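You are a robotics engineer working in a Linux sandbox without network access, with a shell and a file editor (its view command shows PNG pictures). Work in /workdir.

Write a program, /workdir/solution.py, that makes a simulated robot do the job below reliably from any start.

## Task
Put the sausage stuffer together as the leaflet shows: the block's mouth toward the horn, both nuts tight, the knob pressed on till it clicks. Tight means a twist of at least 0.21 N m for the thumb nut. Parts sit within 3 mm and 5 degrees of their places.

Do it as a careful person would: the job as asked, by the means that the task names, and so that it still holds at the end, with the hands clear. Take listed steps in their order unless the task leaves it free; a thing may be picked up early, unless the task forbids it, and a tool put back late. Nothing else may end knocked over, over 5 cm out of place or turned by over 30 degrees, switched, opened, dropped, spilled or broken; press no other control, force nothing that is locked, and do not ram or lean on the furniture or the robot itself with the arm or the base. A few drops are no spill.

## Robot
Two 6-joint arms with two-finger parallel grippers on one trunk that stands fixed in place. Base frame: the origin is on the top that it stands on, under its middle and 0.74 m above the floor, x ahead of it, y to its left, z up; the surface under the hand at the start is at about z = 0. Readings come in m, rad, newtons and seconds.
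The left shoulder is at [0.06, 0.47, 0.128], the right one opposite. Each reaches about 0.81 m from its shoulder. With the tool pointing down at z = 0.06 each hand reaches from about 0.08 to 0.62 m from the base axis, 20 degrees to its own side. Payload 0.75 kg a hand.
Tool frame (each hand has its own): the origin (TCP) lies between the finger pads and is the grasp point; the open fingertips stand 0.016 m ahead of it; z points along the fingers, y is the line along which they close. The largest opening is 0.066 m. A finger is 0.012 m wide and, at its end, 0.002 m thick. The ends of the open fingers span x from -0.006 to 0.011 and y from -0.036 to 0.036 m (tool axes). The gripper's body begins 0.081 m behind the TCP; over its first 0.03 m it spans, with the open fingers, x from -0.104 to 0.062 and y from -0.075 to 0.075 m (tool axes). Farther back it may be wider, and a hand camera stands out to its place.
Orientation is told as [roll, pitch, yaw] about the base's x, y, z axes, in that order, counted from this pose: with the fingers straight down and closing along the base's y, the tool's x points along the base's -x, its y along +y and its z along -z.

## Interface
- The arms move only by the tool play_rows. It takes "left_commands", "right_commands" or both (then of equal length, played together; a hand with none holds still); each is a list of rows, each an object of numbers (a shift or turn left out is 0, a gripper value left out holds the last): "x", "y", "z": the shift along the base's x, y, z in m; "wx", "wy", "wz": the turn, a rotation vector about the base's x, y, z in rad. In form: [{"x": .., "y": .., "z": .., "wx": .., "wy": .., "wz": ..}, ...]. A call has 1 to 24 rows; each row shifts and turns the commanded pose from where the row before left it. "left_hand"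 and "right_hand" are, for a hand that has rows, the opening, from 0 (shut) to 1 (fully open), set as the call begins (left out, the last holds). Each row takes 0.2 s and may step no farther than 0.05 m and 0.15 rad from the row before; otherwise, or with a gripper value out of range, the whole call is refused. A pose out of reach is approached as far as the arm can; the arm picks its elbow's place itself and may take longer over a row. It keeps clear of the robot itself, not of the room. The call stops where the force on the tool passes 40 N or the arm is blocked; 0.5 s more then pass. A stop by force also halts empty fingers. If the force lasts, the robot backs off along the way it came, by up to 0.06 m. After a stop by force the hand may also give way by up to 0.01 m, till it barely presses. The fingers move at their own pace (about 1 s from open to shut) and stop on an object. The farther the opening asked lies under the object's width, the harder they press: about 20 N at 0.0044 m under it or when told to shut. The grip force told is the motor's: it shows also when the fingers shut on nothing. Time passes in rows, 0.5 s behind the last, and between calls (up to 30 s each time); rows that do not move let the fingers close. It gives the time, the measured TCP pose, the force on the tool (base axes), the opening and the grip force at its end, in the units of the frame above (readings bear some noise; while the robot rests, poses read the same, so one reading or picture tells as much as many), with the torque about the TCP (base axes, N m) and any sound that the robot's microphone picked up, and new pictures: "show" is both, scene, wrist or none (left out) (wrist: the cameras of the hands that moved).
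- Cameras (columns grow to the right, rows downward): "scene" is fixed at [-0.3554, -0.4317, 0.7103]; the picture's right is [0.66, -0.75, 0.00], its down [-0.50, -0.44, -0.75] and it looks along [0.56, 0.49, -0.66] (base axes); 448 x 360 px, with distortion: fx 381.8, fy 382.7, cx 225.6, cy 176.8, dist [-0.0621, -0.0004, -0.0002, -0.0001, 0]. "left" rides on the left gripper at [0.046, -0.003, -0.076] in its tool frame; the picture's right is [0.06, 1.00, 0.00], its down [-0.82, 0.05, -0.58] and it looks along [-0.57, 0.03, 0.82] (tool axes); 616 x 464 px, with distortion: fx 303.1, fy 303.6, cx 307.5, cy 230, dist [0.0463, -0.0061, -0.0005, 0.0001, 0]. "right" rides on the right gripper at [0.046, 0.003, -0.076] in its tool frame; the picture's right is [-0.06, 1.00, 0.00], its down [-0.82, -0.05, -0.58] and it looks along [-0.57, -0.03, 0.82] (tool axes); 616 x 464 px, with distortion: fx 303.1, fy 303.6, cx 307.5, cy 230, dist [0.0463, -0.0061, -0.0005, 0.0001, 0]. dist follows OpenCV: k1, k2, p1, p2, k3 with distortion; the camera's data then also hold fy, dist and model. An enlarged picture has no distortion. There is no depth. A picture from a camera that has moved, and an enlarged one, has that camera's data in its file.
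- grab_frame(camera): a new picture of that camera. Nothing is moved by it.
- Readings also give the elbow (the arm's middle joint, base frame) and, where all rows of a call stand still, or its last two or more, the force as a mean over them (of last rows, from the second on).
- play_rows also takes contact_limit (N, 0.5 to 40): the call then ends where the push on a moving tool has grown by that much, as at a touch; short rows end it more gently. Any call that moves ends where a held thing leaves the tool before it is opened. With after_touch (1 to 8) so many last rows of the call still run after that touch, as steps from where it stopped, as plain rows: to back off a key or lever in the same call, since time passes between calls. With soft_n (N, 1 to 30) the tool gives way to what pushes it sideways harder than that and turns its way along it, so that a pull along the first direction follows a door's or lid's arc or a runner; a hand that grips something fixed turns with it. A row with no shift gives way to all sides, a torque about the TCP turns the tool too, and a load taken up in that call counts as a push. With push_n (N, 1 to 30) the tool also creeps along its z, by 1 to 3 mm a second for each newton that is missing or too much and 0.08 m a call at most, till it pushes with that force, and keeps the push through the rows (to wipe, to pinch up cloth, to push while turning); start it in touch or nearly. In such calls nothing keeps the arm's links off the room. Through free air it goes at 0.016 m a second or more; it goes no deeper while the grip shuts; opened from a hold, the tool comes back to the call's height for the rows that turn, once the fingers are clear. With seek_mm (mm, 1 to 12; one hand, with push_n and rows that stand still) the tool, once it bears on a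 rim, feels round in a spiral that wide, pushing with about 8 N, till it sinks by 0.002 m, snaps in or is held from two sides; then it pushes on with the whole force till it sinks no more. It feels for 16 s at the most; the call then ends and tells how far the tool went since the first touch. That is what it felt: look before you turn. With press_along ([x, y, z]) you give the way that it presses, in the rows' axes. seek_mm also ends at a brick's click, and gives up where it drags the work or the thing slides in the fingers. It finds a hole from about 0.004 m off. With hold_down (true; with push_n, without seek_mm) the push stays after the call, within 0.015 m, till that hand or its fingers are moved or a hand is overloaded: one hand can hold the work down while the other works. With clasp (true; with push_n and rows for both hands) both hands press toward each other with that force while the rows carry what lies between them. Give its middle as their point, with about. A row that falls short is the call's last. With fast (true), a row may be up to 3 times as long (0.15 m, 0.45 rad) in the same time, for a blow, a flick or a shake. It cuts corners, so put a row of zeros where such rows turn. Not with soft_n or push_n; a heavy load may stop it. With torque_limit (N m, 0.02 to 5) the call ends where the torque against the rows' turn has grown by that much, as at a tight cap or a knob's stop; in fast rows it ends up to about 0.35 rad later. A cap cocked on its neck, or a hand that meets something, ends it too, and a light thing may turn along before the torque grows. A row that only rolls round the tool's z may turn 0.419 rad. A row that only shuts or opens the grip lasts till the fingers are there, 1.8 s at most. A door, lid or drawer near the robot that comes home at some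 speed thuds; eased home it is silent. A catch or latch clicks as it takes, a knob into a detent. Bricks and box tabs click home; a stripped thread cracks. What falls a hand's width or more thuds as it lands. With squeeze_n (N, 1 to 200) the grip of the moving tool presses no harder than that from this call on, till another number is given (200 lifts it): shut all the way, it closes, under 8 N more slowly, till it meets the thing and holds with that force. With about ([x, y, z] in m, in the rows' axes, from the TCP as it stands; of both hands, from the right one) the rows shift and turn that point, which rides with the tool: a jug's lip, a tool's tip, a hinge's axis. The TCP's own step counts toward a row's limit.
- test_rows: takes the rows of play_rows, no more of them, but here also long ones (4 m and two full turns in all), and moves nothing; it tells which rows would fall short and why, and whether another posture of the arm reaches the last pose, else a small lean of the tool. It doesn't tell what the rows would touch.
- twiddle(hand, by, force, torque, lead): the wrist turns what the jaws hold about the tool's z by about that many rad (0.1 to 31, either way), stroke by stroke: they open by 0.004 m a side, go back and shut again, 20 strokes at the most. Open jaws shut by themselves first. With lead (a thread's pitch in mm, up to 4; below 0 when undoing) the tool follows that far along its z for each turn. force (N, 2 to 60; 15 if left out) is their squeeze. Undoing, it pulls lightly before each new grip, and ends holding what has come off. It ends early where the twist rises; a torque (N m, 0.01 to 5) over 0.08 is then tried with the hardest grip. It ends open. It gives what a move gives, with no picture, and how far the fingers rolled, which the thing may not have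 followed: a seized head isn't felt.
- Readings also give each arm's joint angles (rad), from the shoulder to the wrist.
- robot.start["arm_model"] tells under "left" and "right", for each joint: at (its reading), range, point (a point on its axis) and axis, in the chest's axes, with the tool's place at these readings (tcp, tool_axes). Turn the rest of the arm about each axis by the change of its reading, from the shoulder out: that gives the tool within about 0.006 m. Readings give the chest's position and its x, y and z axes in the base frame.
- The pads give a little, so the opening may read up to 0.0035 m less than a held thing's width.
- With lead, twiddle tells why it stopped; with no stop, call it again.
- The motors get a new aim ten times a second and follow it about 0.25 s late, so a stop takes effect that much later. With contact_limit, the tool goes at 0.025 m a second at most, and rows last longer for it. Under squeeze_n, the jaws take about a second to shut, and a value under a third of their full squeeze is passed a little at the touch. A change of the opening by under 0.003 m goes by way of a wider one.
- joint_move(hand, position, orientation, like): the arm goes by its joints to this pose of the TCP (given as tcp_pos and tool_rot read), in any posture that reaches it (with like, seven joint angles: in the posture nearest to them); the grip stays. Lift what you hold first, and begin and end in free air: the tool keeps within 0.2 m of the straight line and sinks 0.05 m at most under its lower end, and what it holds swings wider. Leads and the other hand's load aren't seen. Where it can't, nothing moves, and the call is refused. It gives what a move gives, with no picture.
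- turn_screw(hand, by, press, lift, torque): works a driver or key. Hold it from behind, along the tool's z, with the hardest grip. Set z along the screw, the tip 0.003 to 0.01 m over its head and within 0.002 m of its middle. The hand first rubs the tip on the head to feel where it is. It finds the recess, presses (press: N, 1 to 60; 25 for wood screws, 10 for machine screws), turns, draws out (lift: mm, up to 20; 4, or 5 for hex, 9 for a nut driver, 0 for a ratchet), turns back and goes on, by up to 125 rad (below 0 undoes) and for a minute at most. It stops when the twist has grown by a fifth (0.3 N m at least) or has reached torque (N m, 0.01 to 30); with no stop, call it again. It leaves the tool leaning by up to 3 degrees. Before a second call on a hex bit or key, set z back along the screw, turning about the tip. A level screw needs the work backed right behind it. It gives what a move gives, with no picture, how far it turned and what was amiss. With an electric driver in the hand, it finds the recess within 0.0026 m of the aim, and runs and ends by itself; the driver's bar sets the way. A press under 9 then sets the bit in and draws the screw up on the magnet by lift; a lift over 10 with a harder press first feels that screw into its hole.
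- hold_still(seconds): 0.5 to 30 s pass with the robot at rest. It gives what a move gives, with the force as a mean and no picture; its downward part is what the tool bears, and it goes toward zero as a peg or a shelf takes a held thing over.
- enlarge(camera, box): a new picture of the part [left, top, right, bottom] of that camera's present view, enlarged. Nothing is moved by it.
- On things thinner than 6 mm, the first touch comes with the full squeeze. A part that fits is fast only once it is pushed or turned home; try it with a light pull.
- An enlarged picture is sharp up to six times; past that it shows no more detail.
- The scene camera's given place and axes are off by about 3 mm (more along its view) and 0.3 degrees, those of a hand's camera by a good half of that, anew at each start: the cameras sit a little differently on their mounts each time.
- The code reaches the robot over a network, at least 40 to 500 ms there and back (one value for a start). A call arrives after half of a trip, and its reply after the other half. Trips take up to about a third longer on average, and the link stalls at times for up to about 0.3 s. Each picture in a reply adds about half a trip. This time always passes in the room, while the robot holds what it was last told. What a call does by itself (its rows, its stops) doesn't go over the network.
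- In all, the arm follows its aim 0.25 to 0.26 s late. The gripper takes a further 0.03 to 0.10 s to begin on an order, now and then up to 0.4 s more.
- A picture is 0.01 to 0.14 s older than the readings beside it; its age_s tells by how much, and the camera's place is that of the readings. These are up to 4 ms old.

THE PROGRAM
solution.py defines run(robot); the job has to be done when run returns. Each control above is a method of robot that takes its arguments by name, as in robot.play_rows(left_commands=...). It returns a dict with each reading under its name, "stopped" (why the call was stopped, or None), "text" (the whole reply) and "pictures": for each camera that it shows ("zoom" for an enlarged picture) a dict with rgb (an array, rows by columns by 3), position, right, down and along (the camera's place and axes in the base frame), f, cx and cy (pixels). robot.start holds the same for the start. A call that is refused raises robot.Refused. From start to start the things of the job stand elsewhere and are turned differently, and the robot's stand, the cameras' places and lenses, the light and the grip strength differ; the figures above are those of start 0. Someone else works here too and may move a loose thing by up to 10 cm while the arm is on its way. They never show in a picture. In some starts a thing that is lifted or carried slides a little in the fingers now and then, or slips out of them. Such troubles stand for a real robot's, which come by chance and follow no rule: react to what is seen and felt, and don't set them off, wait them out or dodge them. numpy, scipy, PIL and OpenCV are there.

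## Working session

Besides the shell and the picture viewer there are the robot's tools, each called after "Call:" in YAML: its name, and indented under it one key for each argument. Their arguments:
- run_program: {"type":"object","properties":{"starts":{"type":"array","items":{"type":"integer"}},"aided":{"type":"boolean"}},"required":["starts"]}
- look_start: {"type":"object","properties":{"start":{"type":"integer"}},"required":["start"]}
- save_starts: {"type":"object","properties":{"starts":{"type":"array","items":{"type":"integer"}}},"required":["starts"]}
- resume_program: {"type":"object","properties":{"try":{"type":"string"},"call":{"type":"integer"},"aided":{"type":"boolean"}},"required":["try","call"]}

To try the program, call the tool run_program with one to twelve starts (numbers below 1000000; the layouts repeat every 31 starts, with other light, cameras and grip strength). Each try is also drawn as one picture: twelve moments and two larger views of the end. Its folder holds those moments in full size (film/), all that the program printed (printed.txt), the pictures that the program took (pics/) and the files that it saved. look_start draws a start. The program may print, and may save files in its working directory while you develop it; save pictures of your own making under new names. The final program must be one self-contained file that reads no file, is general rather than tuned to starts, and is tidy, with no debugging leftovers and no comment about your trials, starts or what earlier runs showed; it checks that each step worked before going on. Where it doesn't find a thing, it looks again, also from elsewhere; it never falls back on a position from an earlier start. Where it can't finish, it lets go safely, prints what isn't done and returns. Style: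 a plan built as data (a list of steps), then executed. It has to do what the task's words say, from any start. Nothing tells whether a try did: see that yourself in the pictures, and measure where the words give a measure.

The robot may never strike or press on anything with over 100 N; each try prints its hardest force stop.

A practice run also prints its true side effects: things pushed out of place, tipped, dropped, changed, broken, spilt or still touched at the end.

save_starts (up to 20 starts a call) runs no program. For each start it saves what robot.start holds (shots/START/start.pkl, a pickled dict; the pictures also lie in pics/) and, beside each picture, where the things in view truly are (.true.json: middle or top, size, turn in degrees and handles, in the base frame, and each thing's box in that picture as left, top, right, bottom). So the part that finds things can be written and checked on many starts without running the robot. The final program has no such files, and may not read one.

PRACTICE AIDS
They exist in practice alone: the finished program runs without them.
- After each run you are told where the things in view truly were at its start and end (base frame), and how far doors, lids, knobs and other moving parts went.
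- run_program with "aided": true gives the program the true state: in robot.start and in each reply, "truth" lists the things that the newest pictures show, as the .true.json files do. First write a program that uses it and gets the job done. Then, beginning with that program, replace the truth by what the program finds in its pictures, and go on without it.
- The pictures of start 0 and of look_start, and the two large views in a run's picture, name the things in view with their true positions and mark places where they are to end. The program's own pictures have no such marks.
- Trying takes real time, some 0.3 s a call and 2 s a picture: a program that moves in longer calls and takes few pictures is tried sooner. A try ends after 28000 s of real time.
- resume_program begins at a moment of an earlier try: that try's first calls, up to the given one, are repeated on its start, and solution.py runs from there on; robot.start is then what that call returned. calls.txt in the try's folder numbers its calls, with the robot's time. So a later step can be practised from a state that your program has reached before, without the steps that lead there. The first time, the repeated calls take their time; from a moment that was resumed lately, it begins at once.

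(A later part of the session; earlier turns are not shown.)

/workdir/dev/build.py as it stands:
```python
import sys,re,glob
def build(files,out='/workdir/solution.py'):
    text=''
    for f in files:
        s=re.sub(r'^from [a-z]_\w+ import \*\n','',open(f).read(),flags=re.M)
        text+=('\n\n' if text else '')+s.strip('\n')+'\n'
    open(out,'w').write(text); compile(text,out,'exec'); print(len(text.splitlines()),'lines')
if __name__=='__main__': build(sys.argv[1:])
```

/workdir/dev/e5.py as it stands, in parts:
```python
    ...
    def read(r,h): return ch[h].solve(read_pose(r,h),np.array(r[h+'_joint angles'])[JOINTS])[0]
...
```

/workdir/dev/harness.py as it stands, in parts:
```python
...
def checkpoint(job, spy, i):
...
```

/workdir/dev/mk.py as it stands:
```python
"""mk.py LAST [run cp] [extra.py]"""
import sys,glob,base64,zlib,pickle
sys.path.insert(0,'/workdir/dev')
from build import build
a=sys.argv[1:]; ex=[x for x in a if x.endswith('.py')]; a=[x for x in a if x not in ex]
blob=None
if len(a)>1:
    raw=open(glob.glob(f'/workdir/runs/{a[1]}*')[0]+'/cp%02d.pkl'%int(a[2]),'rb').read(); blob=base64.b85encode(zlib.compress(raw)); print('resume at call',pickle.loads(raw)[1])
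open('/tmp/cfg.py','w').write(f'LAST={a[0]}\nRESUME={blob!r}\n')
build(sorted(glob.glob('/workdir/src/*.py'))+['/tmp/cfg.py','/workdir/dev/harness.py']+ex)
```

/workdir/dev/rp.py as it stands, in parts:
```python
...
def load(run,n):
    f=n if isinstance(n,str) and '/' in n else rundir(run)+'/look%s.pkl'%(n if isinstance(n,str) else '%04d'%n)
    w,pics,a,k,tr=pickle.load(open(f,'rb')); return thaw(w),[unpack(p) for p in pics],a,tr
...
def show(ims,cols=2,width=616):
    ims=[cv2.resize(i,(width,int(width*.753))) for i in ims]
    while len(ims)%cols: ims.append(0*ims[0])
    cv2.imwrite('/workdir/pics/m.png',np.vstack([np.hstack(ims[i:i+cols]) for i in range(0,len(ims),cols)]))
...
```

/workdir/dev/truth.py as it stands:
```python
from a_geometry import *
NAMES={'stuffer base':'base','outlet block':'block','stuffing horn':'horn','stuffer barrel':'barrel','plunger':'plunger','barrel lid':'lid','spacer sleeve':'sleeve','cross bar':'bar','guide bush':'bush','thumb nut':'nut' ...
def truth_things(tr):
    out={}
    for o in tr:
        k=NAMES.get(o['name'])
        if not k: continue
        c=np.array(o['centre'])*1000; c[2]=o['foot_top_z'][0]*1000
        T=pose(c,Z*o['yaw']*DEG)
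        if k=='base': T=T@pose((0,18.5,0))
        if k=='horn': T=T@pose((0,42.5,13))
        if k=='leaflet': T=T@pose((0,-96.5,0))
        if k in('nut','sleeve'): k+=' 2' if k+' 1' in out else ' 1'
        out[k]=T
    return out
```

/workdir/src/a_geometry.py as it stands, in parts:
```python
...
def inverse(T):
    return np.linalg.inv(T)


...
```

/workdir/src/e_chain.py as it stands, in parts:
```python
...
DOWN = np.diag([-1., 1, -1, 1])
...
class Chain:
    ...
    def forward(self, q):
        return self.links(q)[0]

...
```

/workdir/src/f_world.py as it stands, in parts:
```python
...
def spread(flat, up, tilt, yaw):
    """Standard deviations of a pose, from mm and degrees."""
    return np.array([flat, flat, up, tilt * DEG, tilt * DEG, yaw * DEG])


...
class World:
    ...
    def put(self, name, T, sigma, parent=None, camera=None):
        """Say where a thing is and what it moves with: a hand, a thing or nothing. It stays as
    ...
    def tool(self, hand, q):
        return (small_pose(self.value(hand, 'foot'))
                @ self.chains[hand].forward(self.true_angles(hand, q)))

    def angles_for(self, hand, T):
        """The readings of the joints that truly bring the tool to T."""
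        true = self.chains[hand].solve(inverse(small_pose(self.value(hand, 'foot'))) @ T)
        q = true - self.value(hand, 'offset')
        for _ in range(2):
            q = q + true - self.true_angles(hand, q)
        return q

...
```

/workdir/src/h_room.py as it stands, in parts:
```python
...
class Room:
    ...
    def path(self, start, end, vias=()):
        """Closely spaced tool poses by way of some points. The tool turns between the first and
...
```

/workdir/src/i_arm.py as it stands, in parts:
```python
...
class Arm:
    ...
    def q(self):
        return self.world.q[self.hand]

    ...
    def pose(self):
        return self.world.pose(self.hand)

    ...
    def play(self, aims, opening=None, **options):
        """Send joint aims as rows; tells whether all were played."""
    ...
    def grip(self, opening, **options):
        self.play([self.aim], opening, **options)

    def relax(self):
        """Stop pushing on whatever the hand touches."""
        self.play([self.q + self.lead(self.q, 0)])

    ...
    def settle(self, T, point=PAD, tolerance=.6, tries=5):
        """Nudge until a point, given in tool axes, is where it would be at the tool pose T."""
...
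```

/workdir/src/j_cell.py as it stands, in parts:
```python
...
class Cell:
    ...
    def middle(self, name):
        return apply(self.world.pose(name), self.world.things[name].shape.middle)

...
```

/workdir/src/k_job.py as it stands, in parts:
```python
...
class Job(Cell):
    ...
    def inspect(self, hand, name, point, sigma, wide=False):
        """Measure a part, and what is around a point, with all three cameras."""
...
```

Call:
resume_program:
  try: "012_start5"
  call: 336
  aided: true

```text
start 5: the program ran to its end; ended at 670 s after 36 calls; force stops 0; side effects: none; picture: runs/013_start5/film.png
truly, at the start (base frame, m): stuffer base middle [0.165, 0.033, 0.1], turned -92.0 degrees; outlet block middle [0.075, 0.215, 0.031], turned 0.0 degrees; stuffing horn middle [0.065, -0.246, 0.027], turned 5.0 degrees; stuffer barrel middle [0.202, 0.325, 0.06], turned -90.0 degrees; plunger middle [0.202, 0.215, 0.098], turned -90.0 degrees; barrel lid middle [0.08, 0.325, 0.023], turned -90.0 degrees; spacer sleeve middle [0.236, -0.163, 0.04], turned -85.0 degrees; spacer sleeve middle [0.241, -0.228, 0.04], turned -85.0 degrees; cross bar middle [0.121, -0.248, 0.024], turned -85.0 degrees; guide bush middle [0.247, -0.298, 0.021], turned -85.0 degrees; thumb nut middle [0.176, -0.168, 0.019], turned 95.0 degrees; thumb nut middle [0.181, -0.233, 0.019], turned 95.0 degrees; palm knob middle [0.184, -0.303, 0.031], turned 95.0 degrees; sausage stuffer leaflet middle [0.422, 0.014, 0.133], turned -85.0 degrees; blue dish cloth middle [0.331, -0.522, 0.019], its own corners [[0.221, -0.568, 0.006], [0.315, -0.485, 0.001], [0.454, -0.451, 0.001], [0.329, -0.577, 0.001]], 34% lying open; fittings board middle [0.157,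 -0.245, 0.014], turned -85.0 degrees
truly, at the end (base frame, m): stuffer base middle [0.183, 0.024, 0.1], turned -105.0 degrees; outlet block middle [0.201, 0.019, 0.037], turned -105.0 degrees; stuffing horn middle [0.137, 0.037, 0.035], turned -105.0 degrees; stuffer barrel middle [0.202, 0.019, 0.1], turned -119.0 degrees; plunger middle [0.202, 0.019, 0.146], turned -120.0 degrees; barrel lid middle [0.201, 0.02, 0.157], turned -104.0 degrees; spacer sleeve middle [0.217, 0.081, 0.14], turned -166.0 degrees; spacer sleeve middle [0.185, -0.043, 0.14], turned -77.0 degrees; cross bar middle [0.201, 0.02, 0.177], turned -105.0 degrees; guide bush middle [0.201, 0.02, 0.184], turned -60.0 degrees; thumb nut middle [0.176, -0.168, 0.019], turned 95.0 degrees; thumb nut middle [0.184, -0.043, 0.198], turned 72.0 degrees; palm knob middle [0.184, -0.303, 0.031], turned 95.0 degrees; sausage stuffer leaflet middle [0.422, 0.014, 0.133], turned -85.0 degrees; barrel board middle [0.14, 0.27, 0.005], turned -90.0 degrees; fittings board middle [0.157, -0.245, 0.014], turned -85.0 degrees
```

```bash
cd /workdir; cat runs/013_start5/printed.txt | cut -c1-700 | grep -v -E "^ +(seek|route)"; rm -f pics/m.png; ls runs/013_start5/ov*
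```

```text
CHECKPOINT 9 call 336 t 0 cpu 1
      follow 337 err [0.8 0.7 1.0 -0.0 -0.2 0.3] w 50.0
    look 338 r base 94/35 barrel 91/5
      follow 339 err [0.3 -0.4 0.4 0.0 -0.2 -0.3] w 50.0
    look 340 r base 87/22
      nudge 341 z 31.8 err [-0.6 -0.7 -1.0] F [-3.3 -5.5 0.0] w 50.0
      nudge 342 z 34.3 err [0.3 1.0 1.5] F [2.4 5.5 -2.7] w 50.0
      nudge 343 z 32.5 err [0.9 -0.3 -0.3] F [-2.5 -4.8 0.4] w 50.0
      grip 344 0 30.8 33.1
      follow 345 err [0.1 -0.8 -0.4 -0.3 0.1 0.0] w 30.8
    grasp tilt 0 [1.5 2.6 23.0] slide 0
    look 346 r base 43/2 nut 1 97/73
      follow 347 err [0.2 -0.9 -0.6 -0.1 -0.1 0.1] w 30.8
    look 350 rls base 92/119,97/24,64/18 barrel 79/15,-,- plunger 83/39,98/62,88/45 lid 99/12,-,81/6 horn 43/43,-,- sleeve 1 48/0,99/4,99/20 bar 78/58,80/72,91/102 bush 83/41,67/105,89/74 nut 1 83/74,35/75,80/25[0.3 0.2 0.2 1.0 -0.6 -0.0]
      nudge 351 z 225.6 err [-0.2 0.8 1.8] F [4.2 16.8 5.6] w 30.8
      nudge 352 z 224.1 err [0.1 0.3 0.3] F [4.7 17.7 5.8] w 30.8
      push  353 z 219.6 err [-0.5 -0.4 4.4] F [4.2 14.6 5.3] w 30.8
      push  354 z 212.5 err [-0.4 -0.2 -2.3] F [-0.8 -4.4 -0.6] w 30.8
    lowered, left -2.3
      push  355 z 212.4 err [-0.4 -0.4 8.9] F [2.9 12.7 9.6] w 30.8
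    lowered, left 11.8
the nut 1 sticks 8 mm above its seat
CHECKPOINT 20 call 356 t 481.4 cpu 5
nut in tool [3.7 0.1 22.3 1.2 3.1 60.1] tool z [1.6 3.6 -57.2]
      ! 357 twiddle ['fingers rolled: 6.702', 'strokes: 6', 'stopped: the grip shut on nothing'] 
T 567.8 [0.04, 0.08, -0.11] [-1.2, -3.0, 0.9] [1.292, 0.295, 0.0, 1.283, -0.038, 1.552, 0.948] 0.032 [-0.1 -3.8 -14.3 1.2 3.7 -53.3]
    look 360 rls base 86/126,74/11,59/4 block 45/0,-,- barrel 64/62,-,83/0[-0.4 0.6 0.0 -0.0 0.0 0.1] plunger -,99/62,87/45 lid 99/10,94/20,63/16 horn 87/28,-,- sleeve 1 7/2,99/8,99/25 bar 76/50,63/85,79/95 bush -,63/106,80/80 nut 1 71/87,30/43,33/6[0.3 0.2 -0.7 -0.1 0.3 0.1]
nut [64.4 -1.0 188.9] [1.4 -0.2 57.3]
[{'name': 'thumb nut', 'centre': [0.176, -0.168, 0.019], 'size': [0.03, 0.032, 0.018], 'yaw': 95.0, 'tilt': 0, 'foot_top_z': [0.01, 0.028]}, {'name': 'thumb nut', 'centre': [0.181, -0.032, 0.198], 'size': [0.03, 0.032, 0.018], 'yaw': 114.0, 'tilt': 0, 'foot_top_z': [0.189, 0.207]}]
      ! 361 twiddle ['stopped: the force on the tool changed by as much as was asked; the commanded pose is now the measured one', 'fingers rolled: 1.169', 'strokes: 2'] 
T 620.3 [0.26, 0.04, 0.03] [-1.8, -8.4, -6.8] [1.309, 0.29, 0.0, 1.22, -0.04, 1.634, 2.969] 0.0652 [-8.7 -2.6 20.8 1.7 6.5 -114.8]
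    look 364 rls base 1/55,17/12,34/10 plunger -,20/62,12/45 lid 14/25,26/20,6/16 horn 5/21,-,- sleeve 1 -,0/8,21/25 bar 9/60,9/93,8/106 bush -,21/106,22/76 nut 1 5/100,18/82,7/76 nut 2 23/22,-,93/46 knob 63/37,42/59,-
nut [64.4 -1.0 188.9] [1.4 -0.2 57.3]
[{'name': 'thumb nut', 'centre': [0.176, -0.168, 0.019], 'size': [0.03, 0.032, 0.018], 'yaw': 95.0, 'tilt': 0, 'foot_top_z': [0.01, 0.028]}, {'name': 'thumb nut', 'centre': [0.184, -0.043, 0.198], 'size': [0.03, 0.032, 0.018], 'yaw': 71.0, 'tilt': 0, 'foot_top_z': [0.189, 0.207]}]
      ! 365 twiddle ['stopped: the force on the tool changed by as much as was asked; the commanded pose is now the measured one', 'fingers rolled: 0.017', 'strokes: 1'] 
T 661.3 [0.21, -0.12, -0.02] [-3.1, -7.7, -6.8] [1.288, 0.3, 0.0, 1.096, -0.049, 1.752, 2.4] 0.0656 [9.8 -5.5 32.1 -1.0 -1.8 31.4]
    look 368 rls base 5/23,8/14,22/10 barrel 2/7,-,- plunger -,15/62,15/45 lid 3/22,26/23,13/16 sleeve 1 -,0/8,20/24 bar 2/61,8/96,8/107 bush -,20/101,25/81 nut 1 3/84,19/81,7/76 knob 64/35,40/58,-
nut [64.4 -1.0 188.9] [1.4 -0.2 57.3]
[{'name': 'thumb nut', 'centre': [0.176, -0.168, 0.019], 'size': [0.03, 0.032, 0.018], 'yaw': 95.0, 'tilt': 0, 'foot_top_z': [0.01, 0.028]}, {'name': 'thumb nut', 'centre': [0.184, -0.043, 0.198], 'size': [0.03, 0.032, 0.018], 'yaw': 72.0, 'tilt': 0, 'foot_top_z': [0.189, 0.207]}]
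      ! 369 twiddle ['fingers rolled: 0.0', 'strokes: 0', 'stopped: the jaws are shut, and hold nothing'] 
T 669.0 [-0.22, -0.01, -0.01] [1.5, 5.3, 3.6] [1.288, 0.3, 0.0, 1.091, -0.047, 1.751, 2.398] 0.0 [0.7 1.2 1.9 0.6 -0.0 0.1]
    look 372 rls base 5/26,9/26,24/16 barrel 0/0,-,9/2 plunger -,31/62,15/45 lid 4/29,26/23,36/16 sleeve 1 -,0/8,5/25 bar 4/60,8/99,7/113 bush -,25/105,29/76 nut 1 6/58,6/75,75/76[-0.2 -0.5 0.6 0.0 -0.0 -0.0] knob -,40/58,-
nut [66.6 -3.2 195.7] [1.0 -0.9 57.3]
[{'name': 'thumb nut', 'centre': [0.176, -0.168, 0.019], 'size': [0.03, 0.032, 0.018], 'yaw': 95.0, 'tilt': 0, 'foot_top_z': [0.01, 0.028]}, {'name': 'thumb nut', 'centre': [0.184, -0.043, 0.198], 'size': [0.03, 0.032, 0.018], 'yaw': 72.0, 'tilt': 0, 'foot_top_z': [0.189, 0.207]}]
END t 669.0 cpu 12
                                                                                                                                                                                                                                                                                                                                                                                                                                                                                                                                                                                                                                                                                                                            
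runs/013_start5/ov0338r.jpg
runs/013_start5/ov0340r.jpg
runs/013_start5/ov0346r.jpg
runs/013_start5/ov0350l.jpg
runs/013_start5/ov0350r.jpg
runs/013_start5/ov0350s.jpg
runs/013_start5/ov0360l.jpg
runs/013_start5/ov0360r.jpg
runs/013_start5/ov0360s.jpg
runs/013_start5/ov0364l.jpg
runs/013_start5/ov0364r.jpg
runs/013_start5/ov0364s.jpg
runs/013_start5/ov0368l.jpg
runs/013_start5/ov0368r.jpg
runs/013_start5/ov0368s.jpg
runs/013_start5/ov0372l.jpg
runs/013_start5/ov0372r.jpg
runs/013_start5/ov0372s.jpg
```

```bash
cd /workdir; python3 - <<'EOF'
import sys; sys.path.insert(0,'dev')
from rp import *
w,p,a,tr=load('013_start5',360); w2,p2,_,_=load('013_start5',340); w3,p3,_,_=load('013_start5',368)
g=lambda q:(255*(q.rgb[:,:,::-1]/255)**.6).astype(np.uint8)
show([g(p2[0]),g(p[0]),g(p[1]),g(p3[2])])
EOF
```

```text
(no output)
```

View /workdir/pics/m.png

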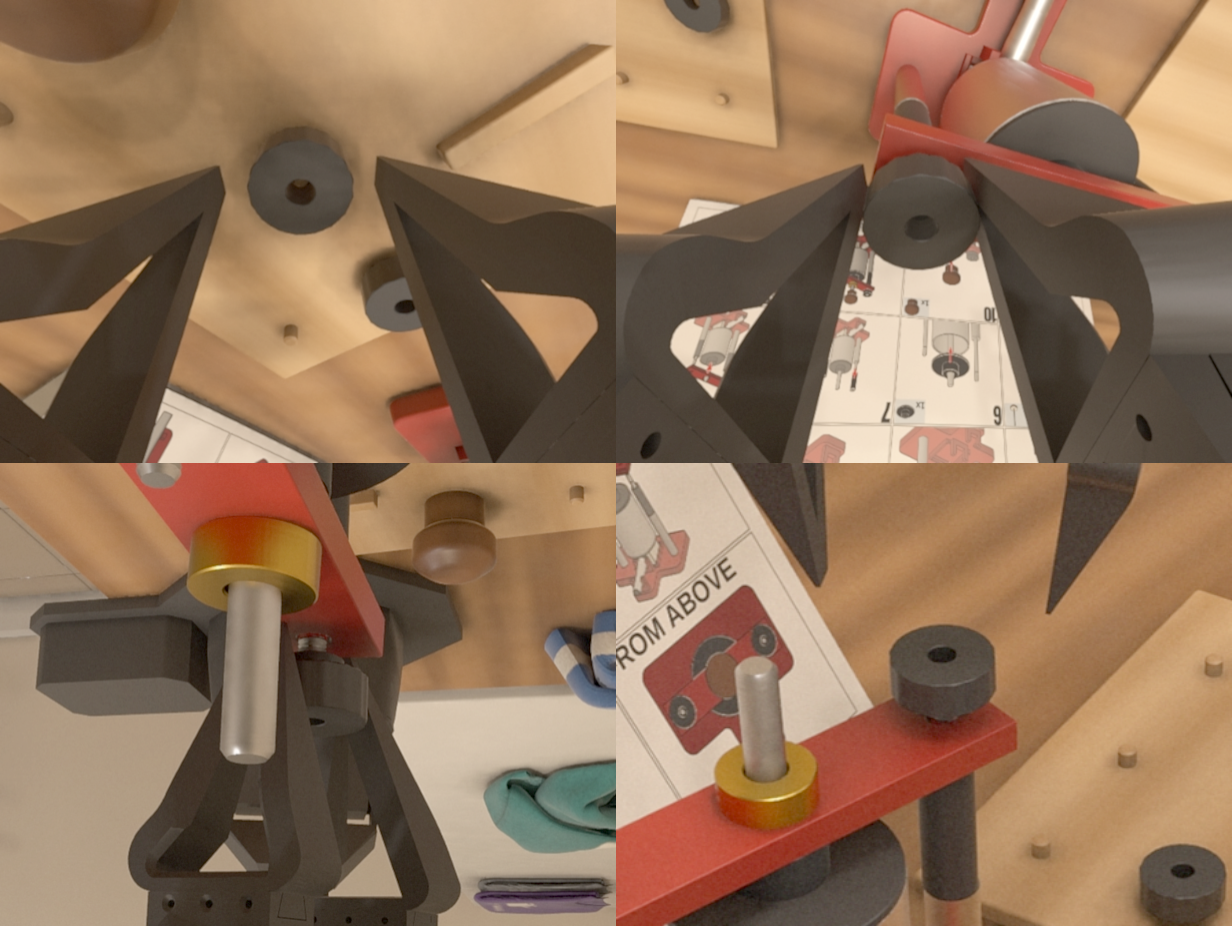

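```bash
cd /workdir; cat > dev/x_nut.py <<'EOF'
def on_nut(job, hand, name, roll, height=20):
    w = job.world
    q = w.angles_for(hand, pose(w.pose(name)[:3, 3] + height * Z) @ DOWN)
    q[5] = w.chains[hand].side * roll
    return w.tool(hand, q)
def roll(arm, to, stride=.4, opening=None, **k):
    end = arm.aim.copy(); end[5] = arm.chain.side * to
    n = int(abs(end[5] - arm.aim[5]) / stride) + 1
    ok = arm.play(list(np.linspace(arm.aim, end, n + 1)[1:]), opening, **k)
    r = arm.reply
    print('   roll', to, 't', r['time'], 'tq', r['right_torque'], 'F', r['right_contact_force'], 'lag', (arm.aim - arm.q) * 1000, 'q6 %.3f' % arm.q[5], 'w', arm.width, r['right_grip_force'])
    return ok
def extra(job):
    w = job.world; arm = job.arms['right']; name = 'nut 1'; hand = 'right'
    w.put(name, w.pose(name), spread(.5, .5, .5, .5), 'base')
    arm.grip(46)
    def look():
        job.inspect(hand, name, job.middle(name), spread(.3, 1, 1, 1))
        print('nut', (inverse(w.pose('base')) @ w.pose(name))[:3, 3], 'in tool', (inverse(arm.pose) @ w.pose(name))[:3, 3], [(t['centre'], t['yaw'], t['tilt'], t['foot_top_z']) for t in job.robot.truth if t['name'] in ('thumb nut', 'stuffer base') and t['centre'][2] > .05])
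    look()
    roll(arm, 0)
    arm.settle(on_nut(job, hand, name, 0)); look()
    for i in range(9):
        roll(arm, -2.8); look()
        arm.settle(on_nut(job, hand, name, -2.8), 12 * Z, .4)
        arm.relax()
        arm.grip(0, squeeze_n=10)
        if i == 5: checkpoint(job, job.robot, 21)
        ok = all(roll(arm, to, torque_limit=.2) for to in ((-1.4, 0, 1.4, 2.8) if i < 2 else (2.8,)))
        if not ok: checkpoint(job, job.robot, 22)
        arm.grip(46)
        if not ok: break
    look()
EOF
python3 dev/mk.py 9 013_start5 20 dev/x_nut.py
```

```text
resume at call 356
2029 lines
```

Call:
resume_program:
  try: "013_start5"
  call: 356
  aided: true

```text
start 5: the program ran to its end; ended at 616 s after 102 calls; force stops 0; side effects: none; picture: runs/014_start5/film.png
truly, at the start (base frame, m): stuffer base middle [0.165, 0.033, 0.1], turned -92.0 degrees; outlet block middle [0.075, 0.215, 0.031], turned 0.0 degrees; stuffing horn middle [0.065, -0.246, 0.027], turned 5.0 degrees; stuffer barrel middle [0.202, 0.325, 0.06], turned -90.0 degrees; plunger middle [0.202, 0.215, 0.098], turned -90.0 degrees; barrel lid middle [0.08, 0.325, 0.023], turned -90.0 degrees; spacer sleeve middle [0.236, -0.163, 0.04], turned -85.0 degrees; spacer sleeve middle [0.241, -0.228, 0.04], turned -85.0 degrees; cross bar middle [0.121, -0.248, 0.024], turned -85.0 degrees; guide bush middle [0.247, -0.298, 0.021], turned -85.0 degrees; thumb nut middle [0.176, -0.168, 0.019], turned 95.0 degrees; thumb nut middle [0.181, -0.233, 0.019], turned 95.0 degrees; palm knob middle [0.184, -0.303, 0.031], turned 95.0 degrees; sausage stuffer leaflet middle [0.422, 0.014, 0.133], turned -85.0 degrees; blue dish cloth middle [0.331, -0.522, 0.019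], its own corners [[0.221, -0.568, 0.006], [0.315, -0.485, 0.001], [0.454, -0.451, 0.001], [0.329, -0.577, 0.001]], 34% lying open; fittings board middle [0.157, -0.245, 0.014], turned -85.0 degrees
truly, at the end (base frame, m): stuffer base middle [0.165, 0.033, 0.1], turned -92.0 degrees; outlet block middle [0.184, 0.032, 0.037], turned -92.0 degrees; stuffing horn middle [0.118, 0.035, 0.035], turned -92.0 degrees; stuffer barrel middle [0.185, 0.032, 0.1], turned -106.0 degrees; plunger middle [0.185, 0.033, 0.146], turned -107.0 degrees; barrel lid middle [0.185, 0.033, 0.157], turned -91.0 degrees; spacer sleeve middle [0.186, 0.096, 0.14], turned -153.0 degrees; spacer sleeve middle [0.182, -0.031, 0.14], turned -64.0 degrees; cross bar middle [0.184, 0.033, 0.177], turned -93.0 degrees; guide bush middle [0.185, 0.033, 0.184], turned -47.0 degrees; thumb nut middle [0.176, -0.168, 0.019], turned 95.0 degrees; thumb nut middle [0.181, -0.032, 0.192], turned 32.0 degrees; palm knob middle [0.184, -0.303, 0.031], turned 95.0 degrees; sausage stuffer leaflet middle [0.422, 0.014, 0.133], turned -85.0 degrees; fittings board middle [0.157, -0.245, 0.014], turned -85.0 degrees; barrel board middle [0.14, 0.27, 0.005], turned -90.0 degrees
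```

```bash
cd /workdir; cat runs/014_start5/printed.txt | cut -c1-260 | grep -v -E "^ +(seek|route|look)"
```

```text
CHECKPOINT 9 call 356 t 0 cpu 1
      grip 357 46 45.6 0.1
nut [64.3 -0.1 189.2] in tool [4.4 0.3 22.8] [([0.165, 0.033, 0.1], -92.0, 0, [0.0, 0.199]), ([0.181, -0.032, 0.199], 107.0, 0, [0.19, 0.208])]
   roll 0 t 486.2 tq [-0.13, -0.07, -0.03] F [1.5, 6.5, 1.9] lag [0.2 -18.1 -6.5 0.8 -0.8 3.2] q6 -0.003 w 45.6 0.1
      nudge 362 z 209.1 err [0.3 -0.4 -0.5] F [-4.6 -13.4 -6.2] w 45.6
nut [64.3 -0.1 189.3] in tool [0.0 0.7 19.6] [([0.165, 0.033, 0.1], -92.0, 0, [0.0, 0.199]), ([0.181, -0.032, 0.199], 107.0, 0, [0.19, 0.208])]
   roll -2.8 t 491.3 tq [0.19, -0.18, 0.01] F [-4.5, -10.7, -4.6] lag [-0.3 -8.0 -9.5 0.6 -1.4 -4.1] q6 -2.796 w 45.6 0.2
nut [64.1 -0.1 189.1] in tool [-0.5 -0.3 20.0] [([0.165, 0.033, 0.1], -92.0, 0, [0.0, 0.199]), ([0.181, -0.032, 0.199], 107.0, 0, [0.19, 0.208])]
      nudge 370 z 210.0 err [-0.2 0.3 0.4] F [4.7 14.9 3.2] w 45.6
      grip 372 0 30.0 9.4
   roll -1.4 t 498.4 tq [0.17, -0.14, 0.01] F [1.5, 3.6, 0.9] lag [3.2 -13.0 -12.2 1.5 2.7 11.2] q6 -1.411 w 30.0 9.3
   roll 0 t 499.9 tq [-0.12, -0.11, -0.01] F [-0.7, -4.5, 0.6] lag [1.3 -14.3 -11.3 2.3 0.8 13.2] q6 -0.013 w 30.0 9.4
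   roll 1.4 t 501.4 tq [-0.35, -0.04, 0.02] F [0.4, 0.8, -0.1] lag [-0.3 -15.2 -11.0 3.4 1.9 11.9] q6 1.388 w 30.0 9.2
   roll 2.8 t 502.8 tq [-0.17, -0.14, -0.01] F [-1.1, -5.5, -0.4] lag [2.2 -15.9 -10.1 0.4 3.8 12.4] q6 2.788 w 30.0 9.5
      grip 377 46 46.0 0.1
   roll -2.8 t 507.4 tq [-0.11, 0.1, -0.01] F [-0.8, -2.9, -3.5] lag [0.7 -16.6 -7.5 1.1 -2.3 -3.2] q6 -2.797 w 46.0 0.1
nut [63.9 -0.0 188.2] in tool [0.7 0.5 22.2] [([0.165, 0.033, 0.1], -92.0, 0, [0.0, 0.199]), ([0.181, -0.032, 0.198], 148.0, 0, [0.189, 0.207])]
      nudge 382 z 209.7 err [0.5 -0.0 0.9] F [4.4 16.6 5.6] w 46.0
      nudge 383 z 209.4 err [0.4 -0.3 0.7] F [-2.9 -8.0 -2.1] w 46.0
      nudge 384 z 209.1 err [0.5 -0.1 0.4] F [2.2 6.2 5.6] w 46.0
      grip 386 0 30.4 9.3
   roll -1.4 t 516.8 tq [0.14, 0.06, 0.04] F [2.3, 5.3, 2.9] lag [2.8 -17.8 -8.1 1.0 -0.5 9.0] q6 -1.409 w 30.4 9.6
   roll 0 t 518.3 tq [-0.2, 0.06, -0.01] F [2.8, 5.2, 1.1] lag [2.8 -17.9 -8.8 0.3 -1.2 14.8] q6 -0.015 w 30.0 9.1
   roll 1.4 t 519.8 tq [-0.15, -0.1, 0.0] F [0.1, -2.9, 0.2] lag [2.0 -18.4 -8.7 0.8 -1.9 12.4] q6 1.388 w 30.0 9.7
   roll 2.8 t 521.3 tq [-0.13, -0.12, 0.03] F [-0.3, -2.6, 0.2] lag [3.2 -19.3 -8.3 -1.1 -1.8 11.5] q6 2.789 w 30.0 9.3
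      grip 391 46 46.0 0.0
   roll -2.8 t 525.8 tq [0.19, -0.14, 0.0] F [-1.9, -6.3, -5.2] lag [0.3 -18.7 -6.3 -0.5 -4.7 -4.5] q6 -2.796 w 46.0 0.1
nut [63.8 0.1 187.1] in tool [0.9 1.0 21.3] [([0.165, 0.033, 0.1], -92.0, 0, [0.0, 0.199]), ([0.181, -0.032, 0.197], -173.0, 0, [0.188, 0.206])]
      nudge 396 z 209.6 err [-0.3 -0.4 2.0] F [3.0 12.1 3.8] w 46.0
      nudge 397 z 207.0 err [-0.3 -0.3 -0.6] F [0.6 3.7 4.9] w 46.0
      grip 399 0 30.4 9.3
   roll 2.8 t 536.4 tq [-0.23, 0.14, -0.03] F [1.1, 2.7, -0.3] lag [3.8 -17.2 -10.2 -1.3 1.1 13.3] q6 2.787 w 30.4 8.4
      grip 401 46 46.4 0.0
   roll -2.8 t 541.0 tq [0.14, 0.0, 0.03] F [-1.0, -5.3, -4.5] lag [2.5 -15.7 -10.2 -4.2 -2.1 -1.3] q6 -2.799 w 46.4 0.0
nut [63.7 0.3 186.3] in tool [1.1 1.2 20.3] [([0.165, 0.033, 0.1], -92.0, 0, [0.0, 0.199]), ([0.181, -0.032, 0.196], -135.0, 0, [0.187, 0.205])]
      nudge 406 z 207.5 err [-0.5 -1.0 0.7] F [2.4 8.3 0.6] w 46.4
      nudge 407 z 206.4 err [0.6 0.8 -0.4] F [-3.0 -10.9 -5.2] w 46.4
      nudge 408 z 206.3 err [-0.3 -0.7 -0.5] F [4.5 14.4 2.8] w 46.4
      nudge 409 z 207.8 err [0.3 0.4 1.0] F [4.7 16.0 3.5] w 46.4
      grip 411 0 30.8 10.1
   roll 2.8 t 553.4 tq [-0.26, 0.01, 0.01] F [0.7, 1.4, 0.6] lag [0.3 -18.6 -9.2 -0.3 -0.9 7.3] q6 2.793 w 30.4 8.7
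      grip 413 46 45.6 0.0
   roll -2.8 t 558.2 tq [0.09, -0.02, -0.03] F [0.1, -0.9, -2.2] lag [0.7 -17.5 -8.4 1.4 -0.4 -6.8] q6 -2.793 w 45.6 0.0
nut [63.6 0.3 185.2] in tool [-0.6 0.6 22.2] [([0.165, 0.033, 0.1], -92.0, 0, [0.0, 0.199]), ([0.181, -0.032, 0.195], -95.0, 0, [0.186, 0.204])]
      nudge 418 z 208.3 err [0.6 0.3 2.6] F [2.6 7.9 0.7] w 45.6
      nudge 419 z 205.3 err [-0.3 -0.1 -0.4] F [1.1 2.4 5.0] w 45.6
      grip 421 0 31.2 8.9
   roll 2.8 t 568.6 tq [-0.26, -0.14, 0.04] F [0.5, 0.6, 0.9] lag [3.2 -17.8 -9.4 0.3 -0.4 8.8] q6 2.791 w 31.2 8.9
      grip 423 46 46.4 0.1
   roll -2.8 t 573.1 tq [0.19, -0.17, -0.01] F [-2.0, -6.1, -4.8] lag [-0.4 -17.9 -7.0 2.7 -5.0 -6.6] q6 -2.793 w 46.4 0.1
nut [63.7 0.3 184.0] in tool [1.2 0.8 20.5] [([0.165, 0.033, 0.1], -92.0, 0, [0.0, 0.199]), ([0.181, -0.032, 0.194], -56.0, 0, [0.185, 0.203])]
      nudge 428 z 205.1 err [0.4 -0.4 0.6] F [3.6 11.4 3.0] w 46.4
      nudge 429 z 203.7 err [-0.6 -0.0 -0.8] F [-2.6 -10.1 -5.0] w 46.4
      nudge 430 z 206.0 err [0.1 -0.5 1.5] F [-2.4 -9.4 -6.2] w 46.4
      nudge 431 z 203.6 err [0.3 0.2 -1.0] F [4.9 17.2 5.1] w 46.4
      grip 433 0 31.2 8.0
CHECKPOINT 21 call 433 t 581.1 cpu 12
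   roll 2.8 t 584.8 tq [-0.22, -0.06, 0.02] F [-0.9, -4.9, -0.4] lag [1.5 -18.0 -9.0 -0.4 -1.3 12.9] q6 2.787 w 31.2 8.4
      grip 435 46 46.4 0.0
   roll -2.8 t 589.4 tq [0.08, 0.04, -0.01] F [0.2, 1.2, -0.5] lag [0.9 -16.6 -10.4 -1.3 1.4 -7.2] q6 -2.793 w 46.4 0.0
nut [63.6 0.4 183.0] in tool [-0.1 1.2 19.5] [([0.165, 0.033, 0.1], -92.0, 0, [0.0, 0.199]), ([0.181, -0.032, 0.193], -17.0, 0, [0.184, 0.202])]
      nudge 440 z 203.1 err [0.1 -0.1 -0.4] F [2.2 11.3 1.0] w 46.4
      grip 442 0 31.2 8.9
   roll 2.8 t 599.5 tq [0.22, -0.22, 0.16] F [-1.5, -5.5, -1.0] lag [2.2 -16.2 -11.0 -2.6 1.3 18.1] q6 2.782 w 30.0 10.2
      grip 444 46 46.0 0.1
   roll -2.8 t 604.1 tq [-0.23, 0.15, 0.0] F [-0.2, 3.7, 1.1] lag [0.4 -15.2 -9.6 0.0 -0.1 -3.8] q6 -2.796 w 46.0 0.0
nut [63.6 0.4 182.1] in tool [0.3 1.2 21.2] [([0.165, 0.033, 0.1], -92.0, 0, [0.0, 0.199]), ([0.181, -0.032, 0.192], 44.0, 0, [0.183, 0.201])]
      nudge 449 z 203.0 err [0.8 -0.2 0.5] F [5.4 18.2 4.9] w 46.0
      nudge 450 z 203.1 err [-0.8 -0.3 0.6] F [-2.8 -10.4 -4.9] w 46.0
      nudge 451 z 201.9 err [-0.5 -0.0 -0.6] F [-3.7 -11.9 -5.0] w 46.0
      grip 453 0 30.8 8.1
      ! 454 play_rows ['stopped in row 6 (right hand): the torque grew by the amount asked; the commanded pose is now the measured one'] 
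   roll 2.8 t 614.2 tq [0.02, 0.04, 0.06] F [-3.9, -10.4, 0.0] lag [0.0 0.0 0.0 0.0 0.0 0.0] q6 -0.796 w 21.2 7.0
CHECKPOINT 22 call 454 t 614.2 cpu 15
      grip 455 46 46.0 0.2
nut [63.8 0.3 181.7] in tool [-14.0 4.8 22.2] [([0.165, 0.033, 0.1], -92.0, 0, [0.0, 0.199]), ([0.181, -0.032, 0.192], 32.0, 0, [0.183, 0.201])]
END t 615.5 cpu 17
                                                                                                                                                                                                                                                                    
```

```bash
cd /workdir; python3 - <<'EOF'
s=open('dev/x_nut.py').read()
s=s[:s.index('def extra')].replace("'tq', r['right_torque']","'tq %.3f' % -(np.array(r['right_torque']) @ arm.chain.forward(arm.q)[:3, 2]), [(t['yaw']) for t in r['truth'] if t['name'] in ('thumb nut', 'stuffer base') and t['centre'][2] > .05]").replace("print('   roll', to,","print('   roll %.2f' % to,")+'''
def extra(job):
    w = job.world; arm = job.arms['right']; name = 'nut 1'; hand = 'right'
    def look():
        job.inspect(hand, name, job.middle(name), spread(.3, 1, 1, 1))
        print('nut', (inverse(w.pose('base')) @ w.pose(name))[:3, 3], 'bar', (inverse(w.pose('base')) @ w.pose('bar'))[:3, 3], 'in tool', (inverse(arm.pose) @ w.pose(name))[:3, 3])
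    def regrip(n):
        arm.grip(46); roll(arm, -2.8); look()
        arm.settle(on_nut(job, hand, name, -2.8), 12 * Z, .7)
        arm.relax()
        arm.grip(0, squeeze_n=n)
    roll(arm, 2.8, torque_limit=.1)
    regrip(10); roll(arm, 2.8, torque_limit=.1)
    regrip(10); roll(arm, 0, .14, torque_limit=.1) and roll(arm, 2.8, .14, torque_limit=.1)
    regrip(200)
    checkpoint(job, job.robot, 23)
    for i in range(45):
        roll(arm, arm.aim[5] + .03)
    look()
    arm.grip(46)
    look()
'''
open('dev/x_nut.py','w').write(s)
EOF
python3 dev/mk.py 9 014_start5 21 dev/x_nut.py
```

```text
resume at call 433
2029 lines
```

Call:
resume_program:
  try: "014_start5"
  call: 433
  aided: true

```text
start 5: the program ran to its end; ended at 672 s after 86 calls; force stops 0; side effects: none; picture: runs/015_start5/film.png
truly, at the start (base frame, m): stuffer base middle [0.165, 0.033, 0.1], turned -92.0 degrees; outlet block middle [0.075, 0.215, 0.031], turned 0.0 degrees; stuffing horn middle [0.065, -0.246, 0.027], turned 5.0 degrees; stuffer barrel middle [0.202, 0.325, 0.06], turned -90.0 degrees; plunger middle [0.202, 0.215, 0.098], turned -90.0 degrees; barrel lid middle [0.08, 0.325, 0.023], turned -90.0 degrees; spacer sleeve middle [0.236, -0.163, 0.04], turned -85.0 degrees; spacer sleeve middle [0.241, -0.228, 0.04], turned -85.0 degrees; cross bar middle [0.121, -0.248, 0.024], turned -85.0 degrees; guide bush middle [0.247, -0.298, 0.021], turned -85.0 degrees; thumb nut middle [0.176, -0.168, 0.019], turned 95.0 degrees; thumb nut middle [0.181, -0.233, 0.019], turned 95.0 degrees; palm knob middle [0.184, -0.303, 0.031], turned 95.0 degrees; sausage stuffer leaflet middle [0.422, 0.014, 0.133], turned -85.0 degrees; blue dish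 cloth middle [0.331, -0.522, 0.019], its own corners [[0.221, -0.568, 0.006], [0.315, -0.485, 0.001], [0.454, -0.451, 0.001], [0.329, -0.577, 0.001]], 34% lying open; fittings board middle [0.157, -0.245, 0.014], turned -85.0 degrees
truly, at the end (base frame, m): stuffer base middle [0.165, 0.033, 0.1], turned -92.0 degrees; outlet block middle [0.184, 0.032, 0.037], turned -92.0 degrees; stuffing horn middle [0.117, 0.036, 0.035], turned -92.0 degrees; stuffer barrel middle [0.184, 0.032, 0.1], turned -106.0 degrees; plunger middle [0.184, 0.033, 0.146], turned -107.0 degrees; barrel lid middle [0.185, 0.032, 0.157], turned -92.0 degrees; spacer sleeve middle [0.186, 0.096, 0.14], turned -154.0 degrees; spacer sleeve middle [0.181, -0.032, 0.14], turned -64.0 degrees; cross bar middle [0.184, 0.033, 0.177], turned -93.0 degrees; guide bush middle [0.185, 0.033, 0.184], turned -48.0 degrees; thumb nut middle [0.176, -0.168, 0.019], turned 95.0 degrees; thumb nut middle [0.181, -0.032, 0.192], turned 4.0 degrees; palm knob middle [0.184, -0.303, 0.031], turned 95.0 degrees; sausage stuffer leaflet middle [0.422, 0.014, 0.133], turned -85.0 degrees; fittings board middle [0.157, -0.245, 0.014], turned -85.0 degrees; barrel board middle [0.14, 0.27, 0.005], turned -90.0 degrees
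```

```bash
cd /workdir; cat runs/015_start5/printed.txt | cut -c1-200 | grep -v -E "^ +(seek|route|look|nudge)" | sed -E 's/ t [0-9.]+//'
```

```text
CHECKPOINT 9 call 433 cpu 1
   roll 2.80 tq 0.031 [-92.0, -16.0] F [-0.1, -2.0, 0.3] lag [1.9 -15.4 -12.1 -1.7 1.9 8.2] q6 2.792 w 31.2 8.7
      grip 435 46 46.4 0.0
   roll -2.80 tq -0.009 [-92.0, -16.0] F [-0.3, -0.9, -1.4] lag [0.2 -15.3 -11.8 1.0 1.8 -4.7] q6 -2.795 w 46.4 0.0
nut [63.5 0.4 182.9] bar [-0.9 0.7 169.6] in tool [-0.1 0.9 19.6]
      grip 444 0 31.2 8.3
   roll 2.80 tq 0.176 [-92.0, 45.0] F [-1.9, -4.6, -0.3] lag [1.9 -16.5 -8.4 0.2 -4.5 23.2] q6 2.777 w 30.0 8.9
      grip 446 46 46.0 0.1
   roll -2.80 tq 0.006 [-92.0, 45.0] F [1.5, 1.8, 0.7] lag [2.0 -15.6 -9.2 -3.1 -1.7 -1.2] q6 -2.799 w 46.0 0.0
nut [63.5 0.5 182.0] bar [-0.9 0.7 169.6] in tool [0.1 1.3 20.9]
      grip 454 0 30.8 7.5
      ! 455 play_rows ['stopped in row 3 (right hand): the torque grew by the amount asked; the commanded pose is now the measured one'] 
   roll 0.00 tq -0.056 [-92.0, 39.0] F [2.8, 9.2, 4.3] lag [0.0 0.0 0.0 0.0 0.0 0.0] q6 -2.742 w 30.4 7.4
      grip 456 46 46.4 0.0
   roll -2.80 tq -0.028 [-92.0, 39.0] F [0.2, -2.7, -1.4] lag [0.1 -0.4 0.2 -4.4 -6.2 9.6] q6 -2.810 w 46.4 0.0
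nut [63.7 0.4 181.8] bar [-0.9 0.7 169.6] in tool [0.4 0.5 21.5]
      grip 467 0 29.6 33.3
CHECKPOINT 23 call 467 cpu 4
   roll -2.76 tq 0.229 [-92.0, 39.0] F [0.2, -4.6, -1.5] lag [0.3 -2.8 -8.0 2.2 -3.2 33.7] q6 -2.797 w 29.6 33.0
   roll -2.73 tq 0.289 [-92.0, 38.0] F [-0.9, -5.6, -0.5] lag [0.5 -3.8 -6.5 1.8 -5.1 36.9] q6 -2.770 w 29.6 32.7
   roll -2.70 tq 0.304 [-92.0, 36.0] F [-1.1, -6.5, -1.4] lag [-0.0 -3.7 -6.6 3.1 -5.0 39.4] q6 -2.742 w 29.6 32.7
   roll -2.67 tq 0.337 [-92.0, 35.0] F [-0.1, -6.6, -2.5] lag [0.3 -3.7 -6.6 2.3 -5.0 44.7] q6 -2.718 w 29.6 33.5
   roll -2.64 tq 0.375 [-92.0, 33.0] F [-0.7, -7.0, -2.3] lag [-0.2 -3.8 -6.5 3.5 -5.1 45.2] q6 -2.688 w 29.6 32.8
   roll -2.61 tq 0.345 [-92.0, 31.0] F [-0.9, -8.2, -1.6] lag [-0.8 -4.3 -5.7 4.8 -5.6 47.7] q6 -2.661 w 29.6 33.4
   roll -2.58 tq 0.405 [-92.0, 30.0] F [-0.5, -6.0, -1.2] lag [-0.7 -3.7 -6.3 4.5 -4.8 53.7] q6 -2.637 w 29.6 33.1
   roll -2.55 tq 0.444 [-92.0, 28.0] F [0.6, -7.7, -1.6] lag [-0.7 -4.3 -5.4 4.4 -5.9 53.7] q6 -2.607 w 29.6 33.0
   roll -2.52 tq 0.485 [-92.0, 27.0] F [-3.3, -12.9, -5.7] lag [-0.7 -5.4 -3.7 4.0 -7.9 57.7] q6 -2.581 w 29.6 33.1
   roll -2.49 tq 0.482 [-92.0, 26.0] F [-2.7, -13.8, -6.9] lag [-1.0 -5.2 -4.0 4.7 -7.6 64.4] q6 -2.557 w 29.6 32.8
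   roll -2.46 tq 0.515 [-92.0, 24.0] F [-2.7, -14.1, -5.9] lag [-0.9 -4.8 -4.3 4.4 -7.2 66.5] q6 -2.529 w 29.6 32.8
   roll -2.43 tq 0.601 [-92.0, 23.0] F [-1.4, -14.5, -6.2] lag [-1.6 -5.2 -3.8 5.9 -7.9 71.9] q6 -2.505 w 29.6 32.9
   roll -2.40 tq 0.603 [-92.0, 21.0] F [-2.5, -11.6, -3.5] lag [-1.2 -5.5 -3.3 5.0 -8.4 72.2] q6 -2.475 w 29.6 33.7
   roll -2.37 tq 0.606 [-92.0, 20.0] F [-0.4, -11.5, -2.7] lag [-1.9 -6.5 -1.9 6.5 -9.7 75.6] q6 -2.449 w 29.6 32.9
   roll -2.34 tq 0.685 [-92.0, 19.0] F [-0.3, -5.2, 0.4] lag [-1.8 -6.2 -2.4 6.4 -9.0 79.5] q6 -2.423 w 29.6 33.1
   roll -2.31 tq 0.711 [-92.0, 17.0] F [-1.7, -12.1, -3.3] lag [-1.4 -6.6 -1.7 5.4 -9.8 77.9] q6 -2.391 w 29.6 33.1
   roll -2.28 tq 0.674 [-92.0, 17.0] F [0.7, -5.8, -0.6] lag [-2.1 -7.1 -1.0 7.8 -10.0 73.2] q6 -2.356 w 29.6 32.9
   roll -2.25 tq 0.588 [-92.0, 16.0] F [3.0, 4.2, 1.1] lag [-0.8 -6.1 -2.5 6.1 -6.8 68.2] q6 -2.321 w 30.0 32.7
   roll -2.22 tq 0.589 [-92.0, 16.0] F [0.9, -5.0, -0.1] lag [-1.5 -6.8 -1.4 9.0 -7.1 68.6] q6 -2.292 w 30.4 32.7
   roll -2.19 tq 0.598 [-92.0, 16.0] F [0.0, -8.6, -4.2] lag [-1.8 -6.5 -1.5 10.4 -6.2 65.3] q6 -2.258 w 30.4 33.4
   roll -2.16 tq 0.557 [-92.0, 15.0] F [-0.5, -9.2, -4.6] lag [-1.2 -7.0 -0.7 10.1 -6.9 72.8] q6 -2.236 w 30.4 32.8
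   roll -2.13 tq 0.503 [-92.0, 15.0] F [1.6, 1.3, 0.1] lag [-0.8 -7.1 -0.6 12.2 -4.5 58.1] q6 -2.191 w 30.4 33.2
   roll -2.10 tq 0.514 [-92.0, 15.0] F [1.1, -2.4, 0.0] lag [-0.3 -7.7 0.3 11.9 -5.3 65.6] q6 -2.169 w 30.4 33.2
   roll -2.07 tq 0.492 [-92.0, 15.0] F [1.8, -3.0, -1.6] lag [0.1 -7.5 0.4 13.6 -5.1 59.0] q6 -2.132 w 30.4 33.0
   roll -2.04 tq 0.370 [-92.0, 14.0] F [0.2, -5.3, -1.9] lag [2.3 -7.7 0.4 11.2 -4.9 42.0] q6 -2.085 w 30.4 33.4
   roll -2.01 tq 0.576 [-92.0, 14.0] F [1.6, -1.5, 0.2] lag [2.2 -7.2 -0.5 12.5 -4.1 61.9] q6 -2.075 w 30.4 33.1
   roll -1.98 tq 0.658 [-92.0, 14.0] F [2.0, -3.2, 0.2] lag [2.0 -7.2 -0.2 13.5 -4.2 75.7] q6 -2.059 w 30.4 33.0
   roll -1.95 tq 0.718 [-92.0, 13.0] F [1.5, -3.6, -0.9] lag [2.2 -6.7 -0.9 14.0 -3.1 86.9] q6 -2.040 w 30.4 32.7
   roll -1.92 tq 0.258 [-92.0, 13.0] F [1.8, -0.8, -0.9] lag [4.9 -7.1 -0.7 14.3 -4.0 32.5] q6 -1.956 w 29.6 32.8
   roll -1.89 tq 0.296 [-92.0, 13.0] F [2.7, 1.3, 0.1] lag [5.2 -7.3 -0.5 15.2 -4.4 41.8] q6 -1.935 w 29.2 33.3
   roll -1.86 tq 0.364 [-92.0, 13.0] F [0.8, -4.7, -2.5] lag [5.9 -7.9 0.7 16.7 -5.3 44.6] q6 -1.908 w 29.2 32.9
   roll -1.83 tq 0.390 [-92.0, 13.0] F [1.4, -4.7, -1.3] lag [5.9 -8.2 1.6 18.3 -6.3 46.6] q6 -1.880 w 29.2 32.8
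   roll -1.80 tq 0.336 [-92.0, 13.0] F [3.1, 3.9, -0.7] lag [6.7 -7.6 -0.0 19.0 -4.3 43.2] q6 -1.846 w 29.2 33.4
   roll -1.77 tq 0.418 [-92.0, 13.0] F [0.8, -5.0, -1.1] lag [7.6 -8.5 1.7 18.8 -6.2 47.0] q6 -1.820 w 29.2 32.9
   roll -1.74 tq 0.476 [-92.0, 12.0] F [2.4, -4.2, -1.3] lag [7.8 -7.8 1.5 19.8 -5.8 46.3] q6 -1.789 w 29.2 33.4
   roll -1.71 tq 0.277 [-92.0, 12.0] F [4.6, 4.1, 1.2] lag [9.5 -7.9 1.7 18.8 -6.7 38.9] q6 -1.752 w 28.8 32.5
   roll -1.68 tq 0.616 [-92.0, 12.0] F [0.7, -10.0, -4.6] lag [8.8 -7.5 1.0 20.5 -6.4 63.3] q6 -1.746 w 28.8 32.7
   roll -1.65 tq 0.717 [-92.0, 12.0] F [5.5, 4.0, -0.7] lag [8.8 -7.9 1.0 20.9 -6.4 81.3] q6 -1.734 w 28.8 33.1
   roll -1.62 tq 0.834 [-92.0, 11.0] F [4.9, 2.7, -0.4] lag [9.4 -8.4 1.7 20.2 -7.5 95.9] q6 -1.719 w 28.8 33.1
   roll -1.59 tq 0.896 [-92.0, 10.0] F [5.8, 1.2, -0.8] lag [9.3 -8.6 2.0 20.8 -8.8 97.8] q6 -1.691 w 28.8 32.8
   roll -1.56 tq 0.922 [-92.0, 9.0] F [5.9, 0.9, -0.1] lag [9.6 -8.9 2.4 20.4 -10.4 101.1] q6 -1.664 w 28.8 32.6
   roll -1.53 tq 0.944 [-92.0, 7.0] F [3.0, -5.2, -0.4] lag [10.2 -7.3 0.1 20.0 -8.8 106.6] q6 -1.640 w 28.8 33.2
   roll -1.50 tq 0.933 [-92.0, 6.0] F [1.4, -9.2, -4.3] lag [10.4 -9.1 2.9 19.4 -13.7 103.9] q6 -1.607 w 28.8 32.4
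   roll -1.47 tq 0.986 [-92.0, 5.0] F [1.6, -9.9, -2.3] lag [10.0 -9.0 2.8 20.3 -14.7 112.5] q6 -1.585 w 28.400000000000002 33.0
   roll -1.44 tq -0.010 [-92.0, 4.0] F [2.6, -1.2, 0.7] lag [13.6 -6.7 -1.1 21.3 -19.3 4.0] q6 -1.447 w 26.4 33.4
nut [63.7 0.1 181.8] bar [-0.9 0.8 169.6] in tool [-10.2 -0.4 22.8]
      grip 516 46 46.4 0.0
nut [63.7 0.1 181.8] bar [-0.9 0.8 169.6] in tool [-10.2 0.2 22.4]
END cpu 8
                                                                                                                                                                                                        
```

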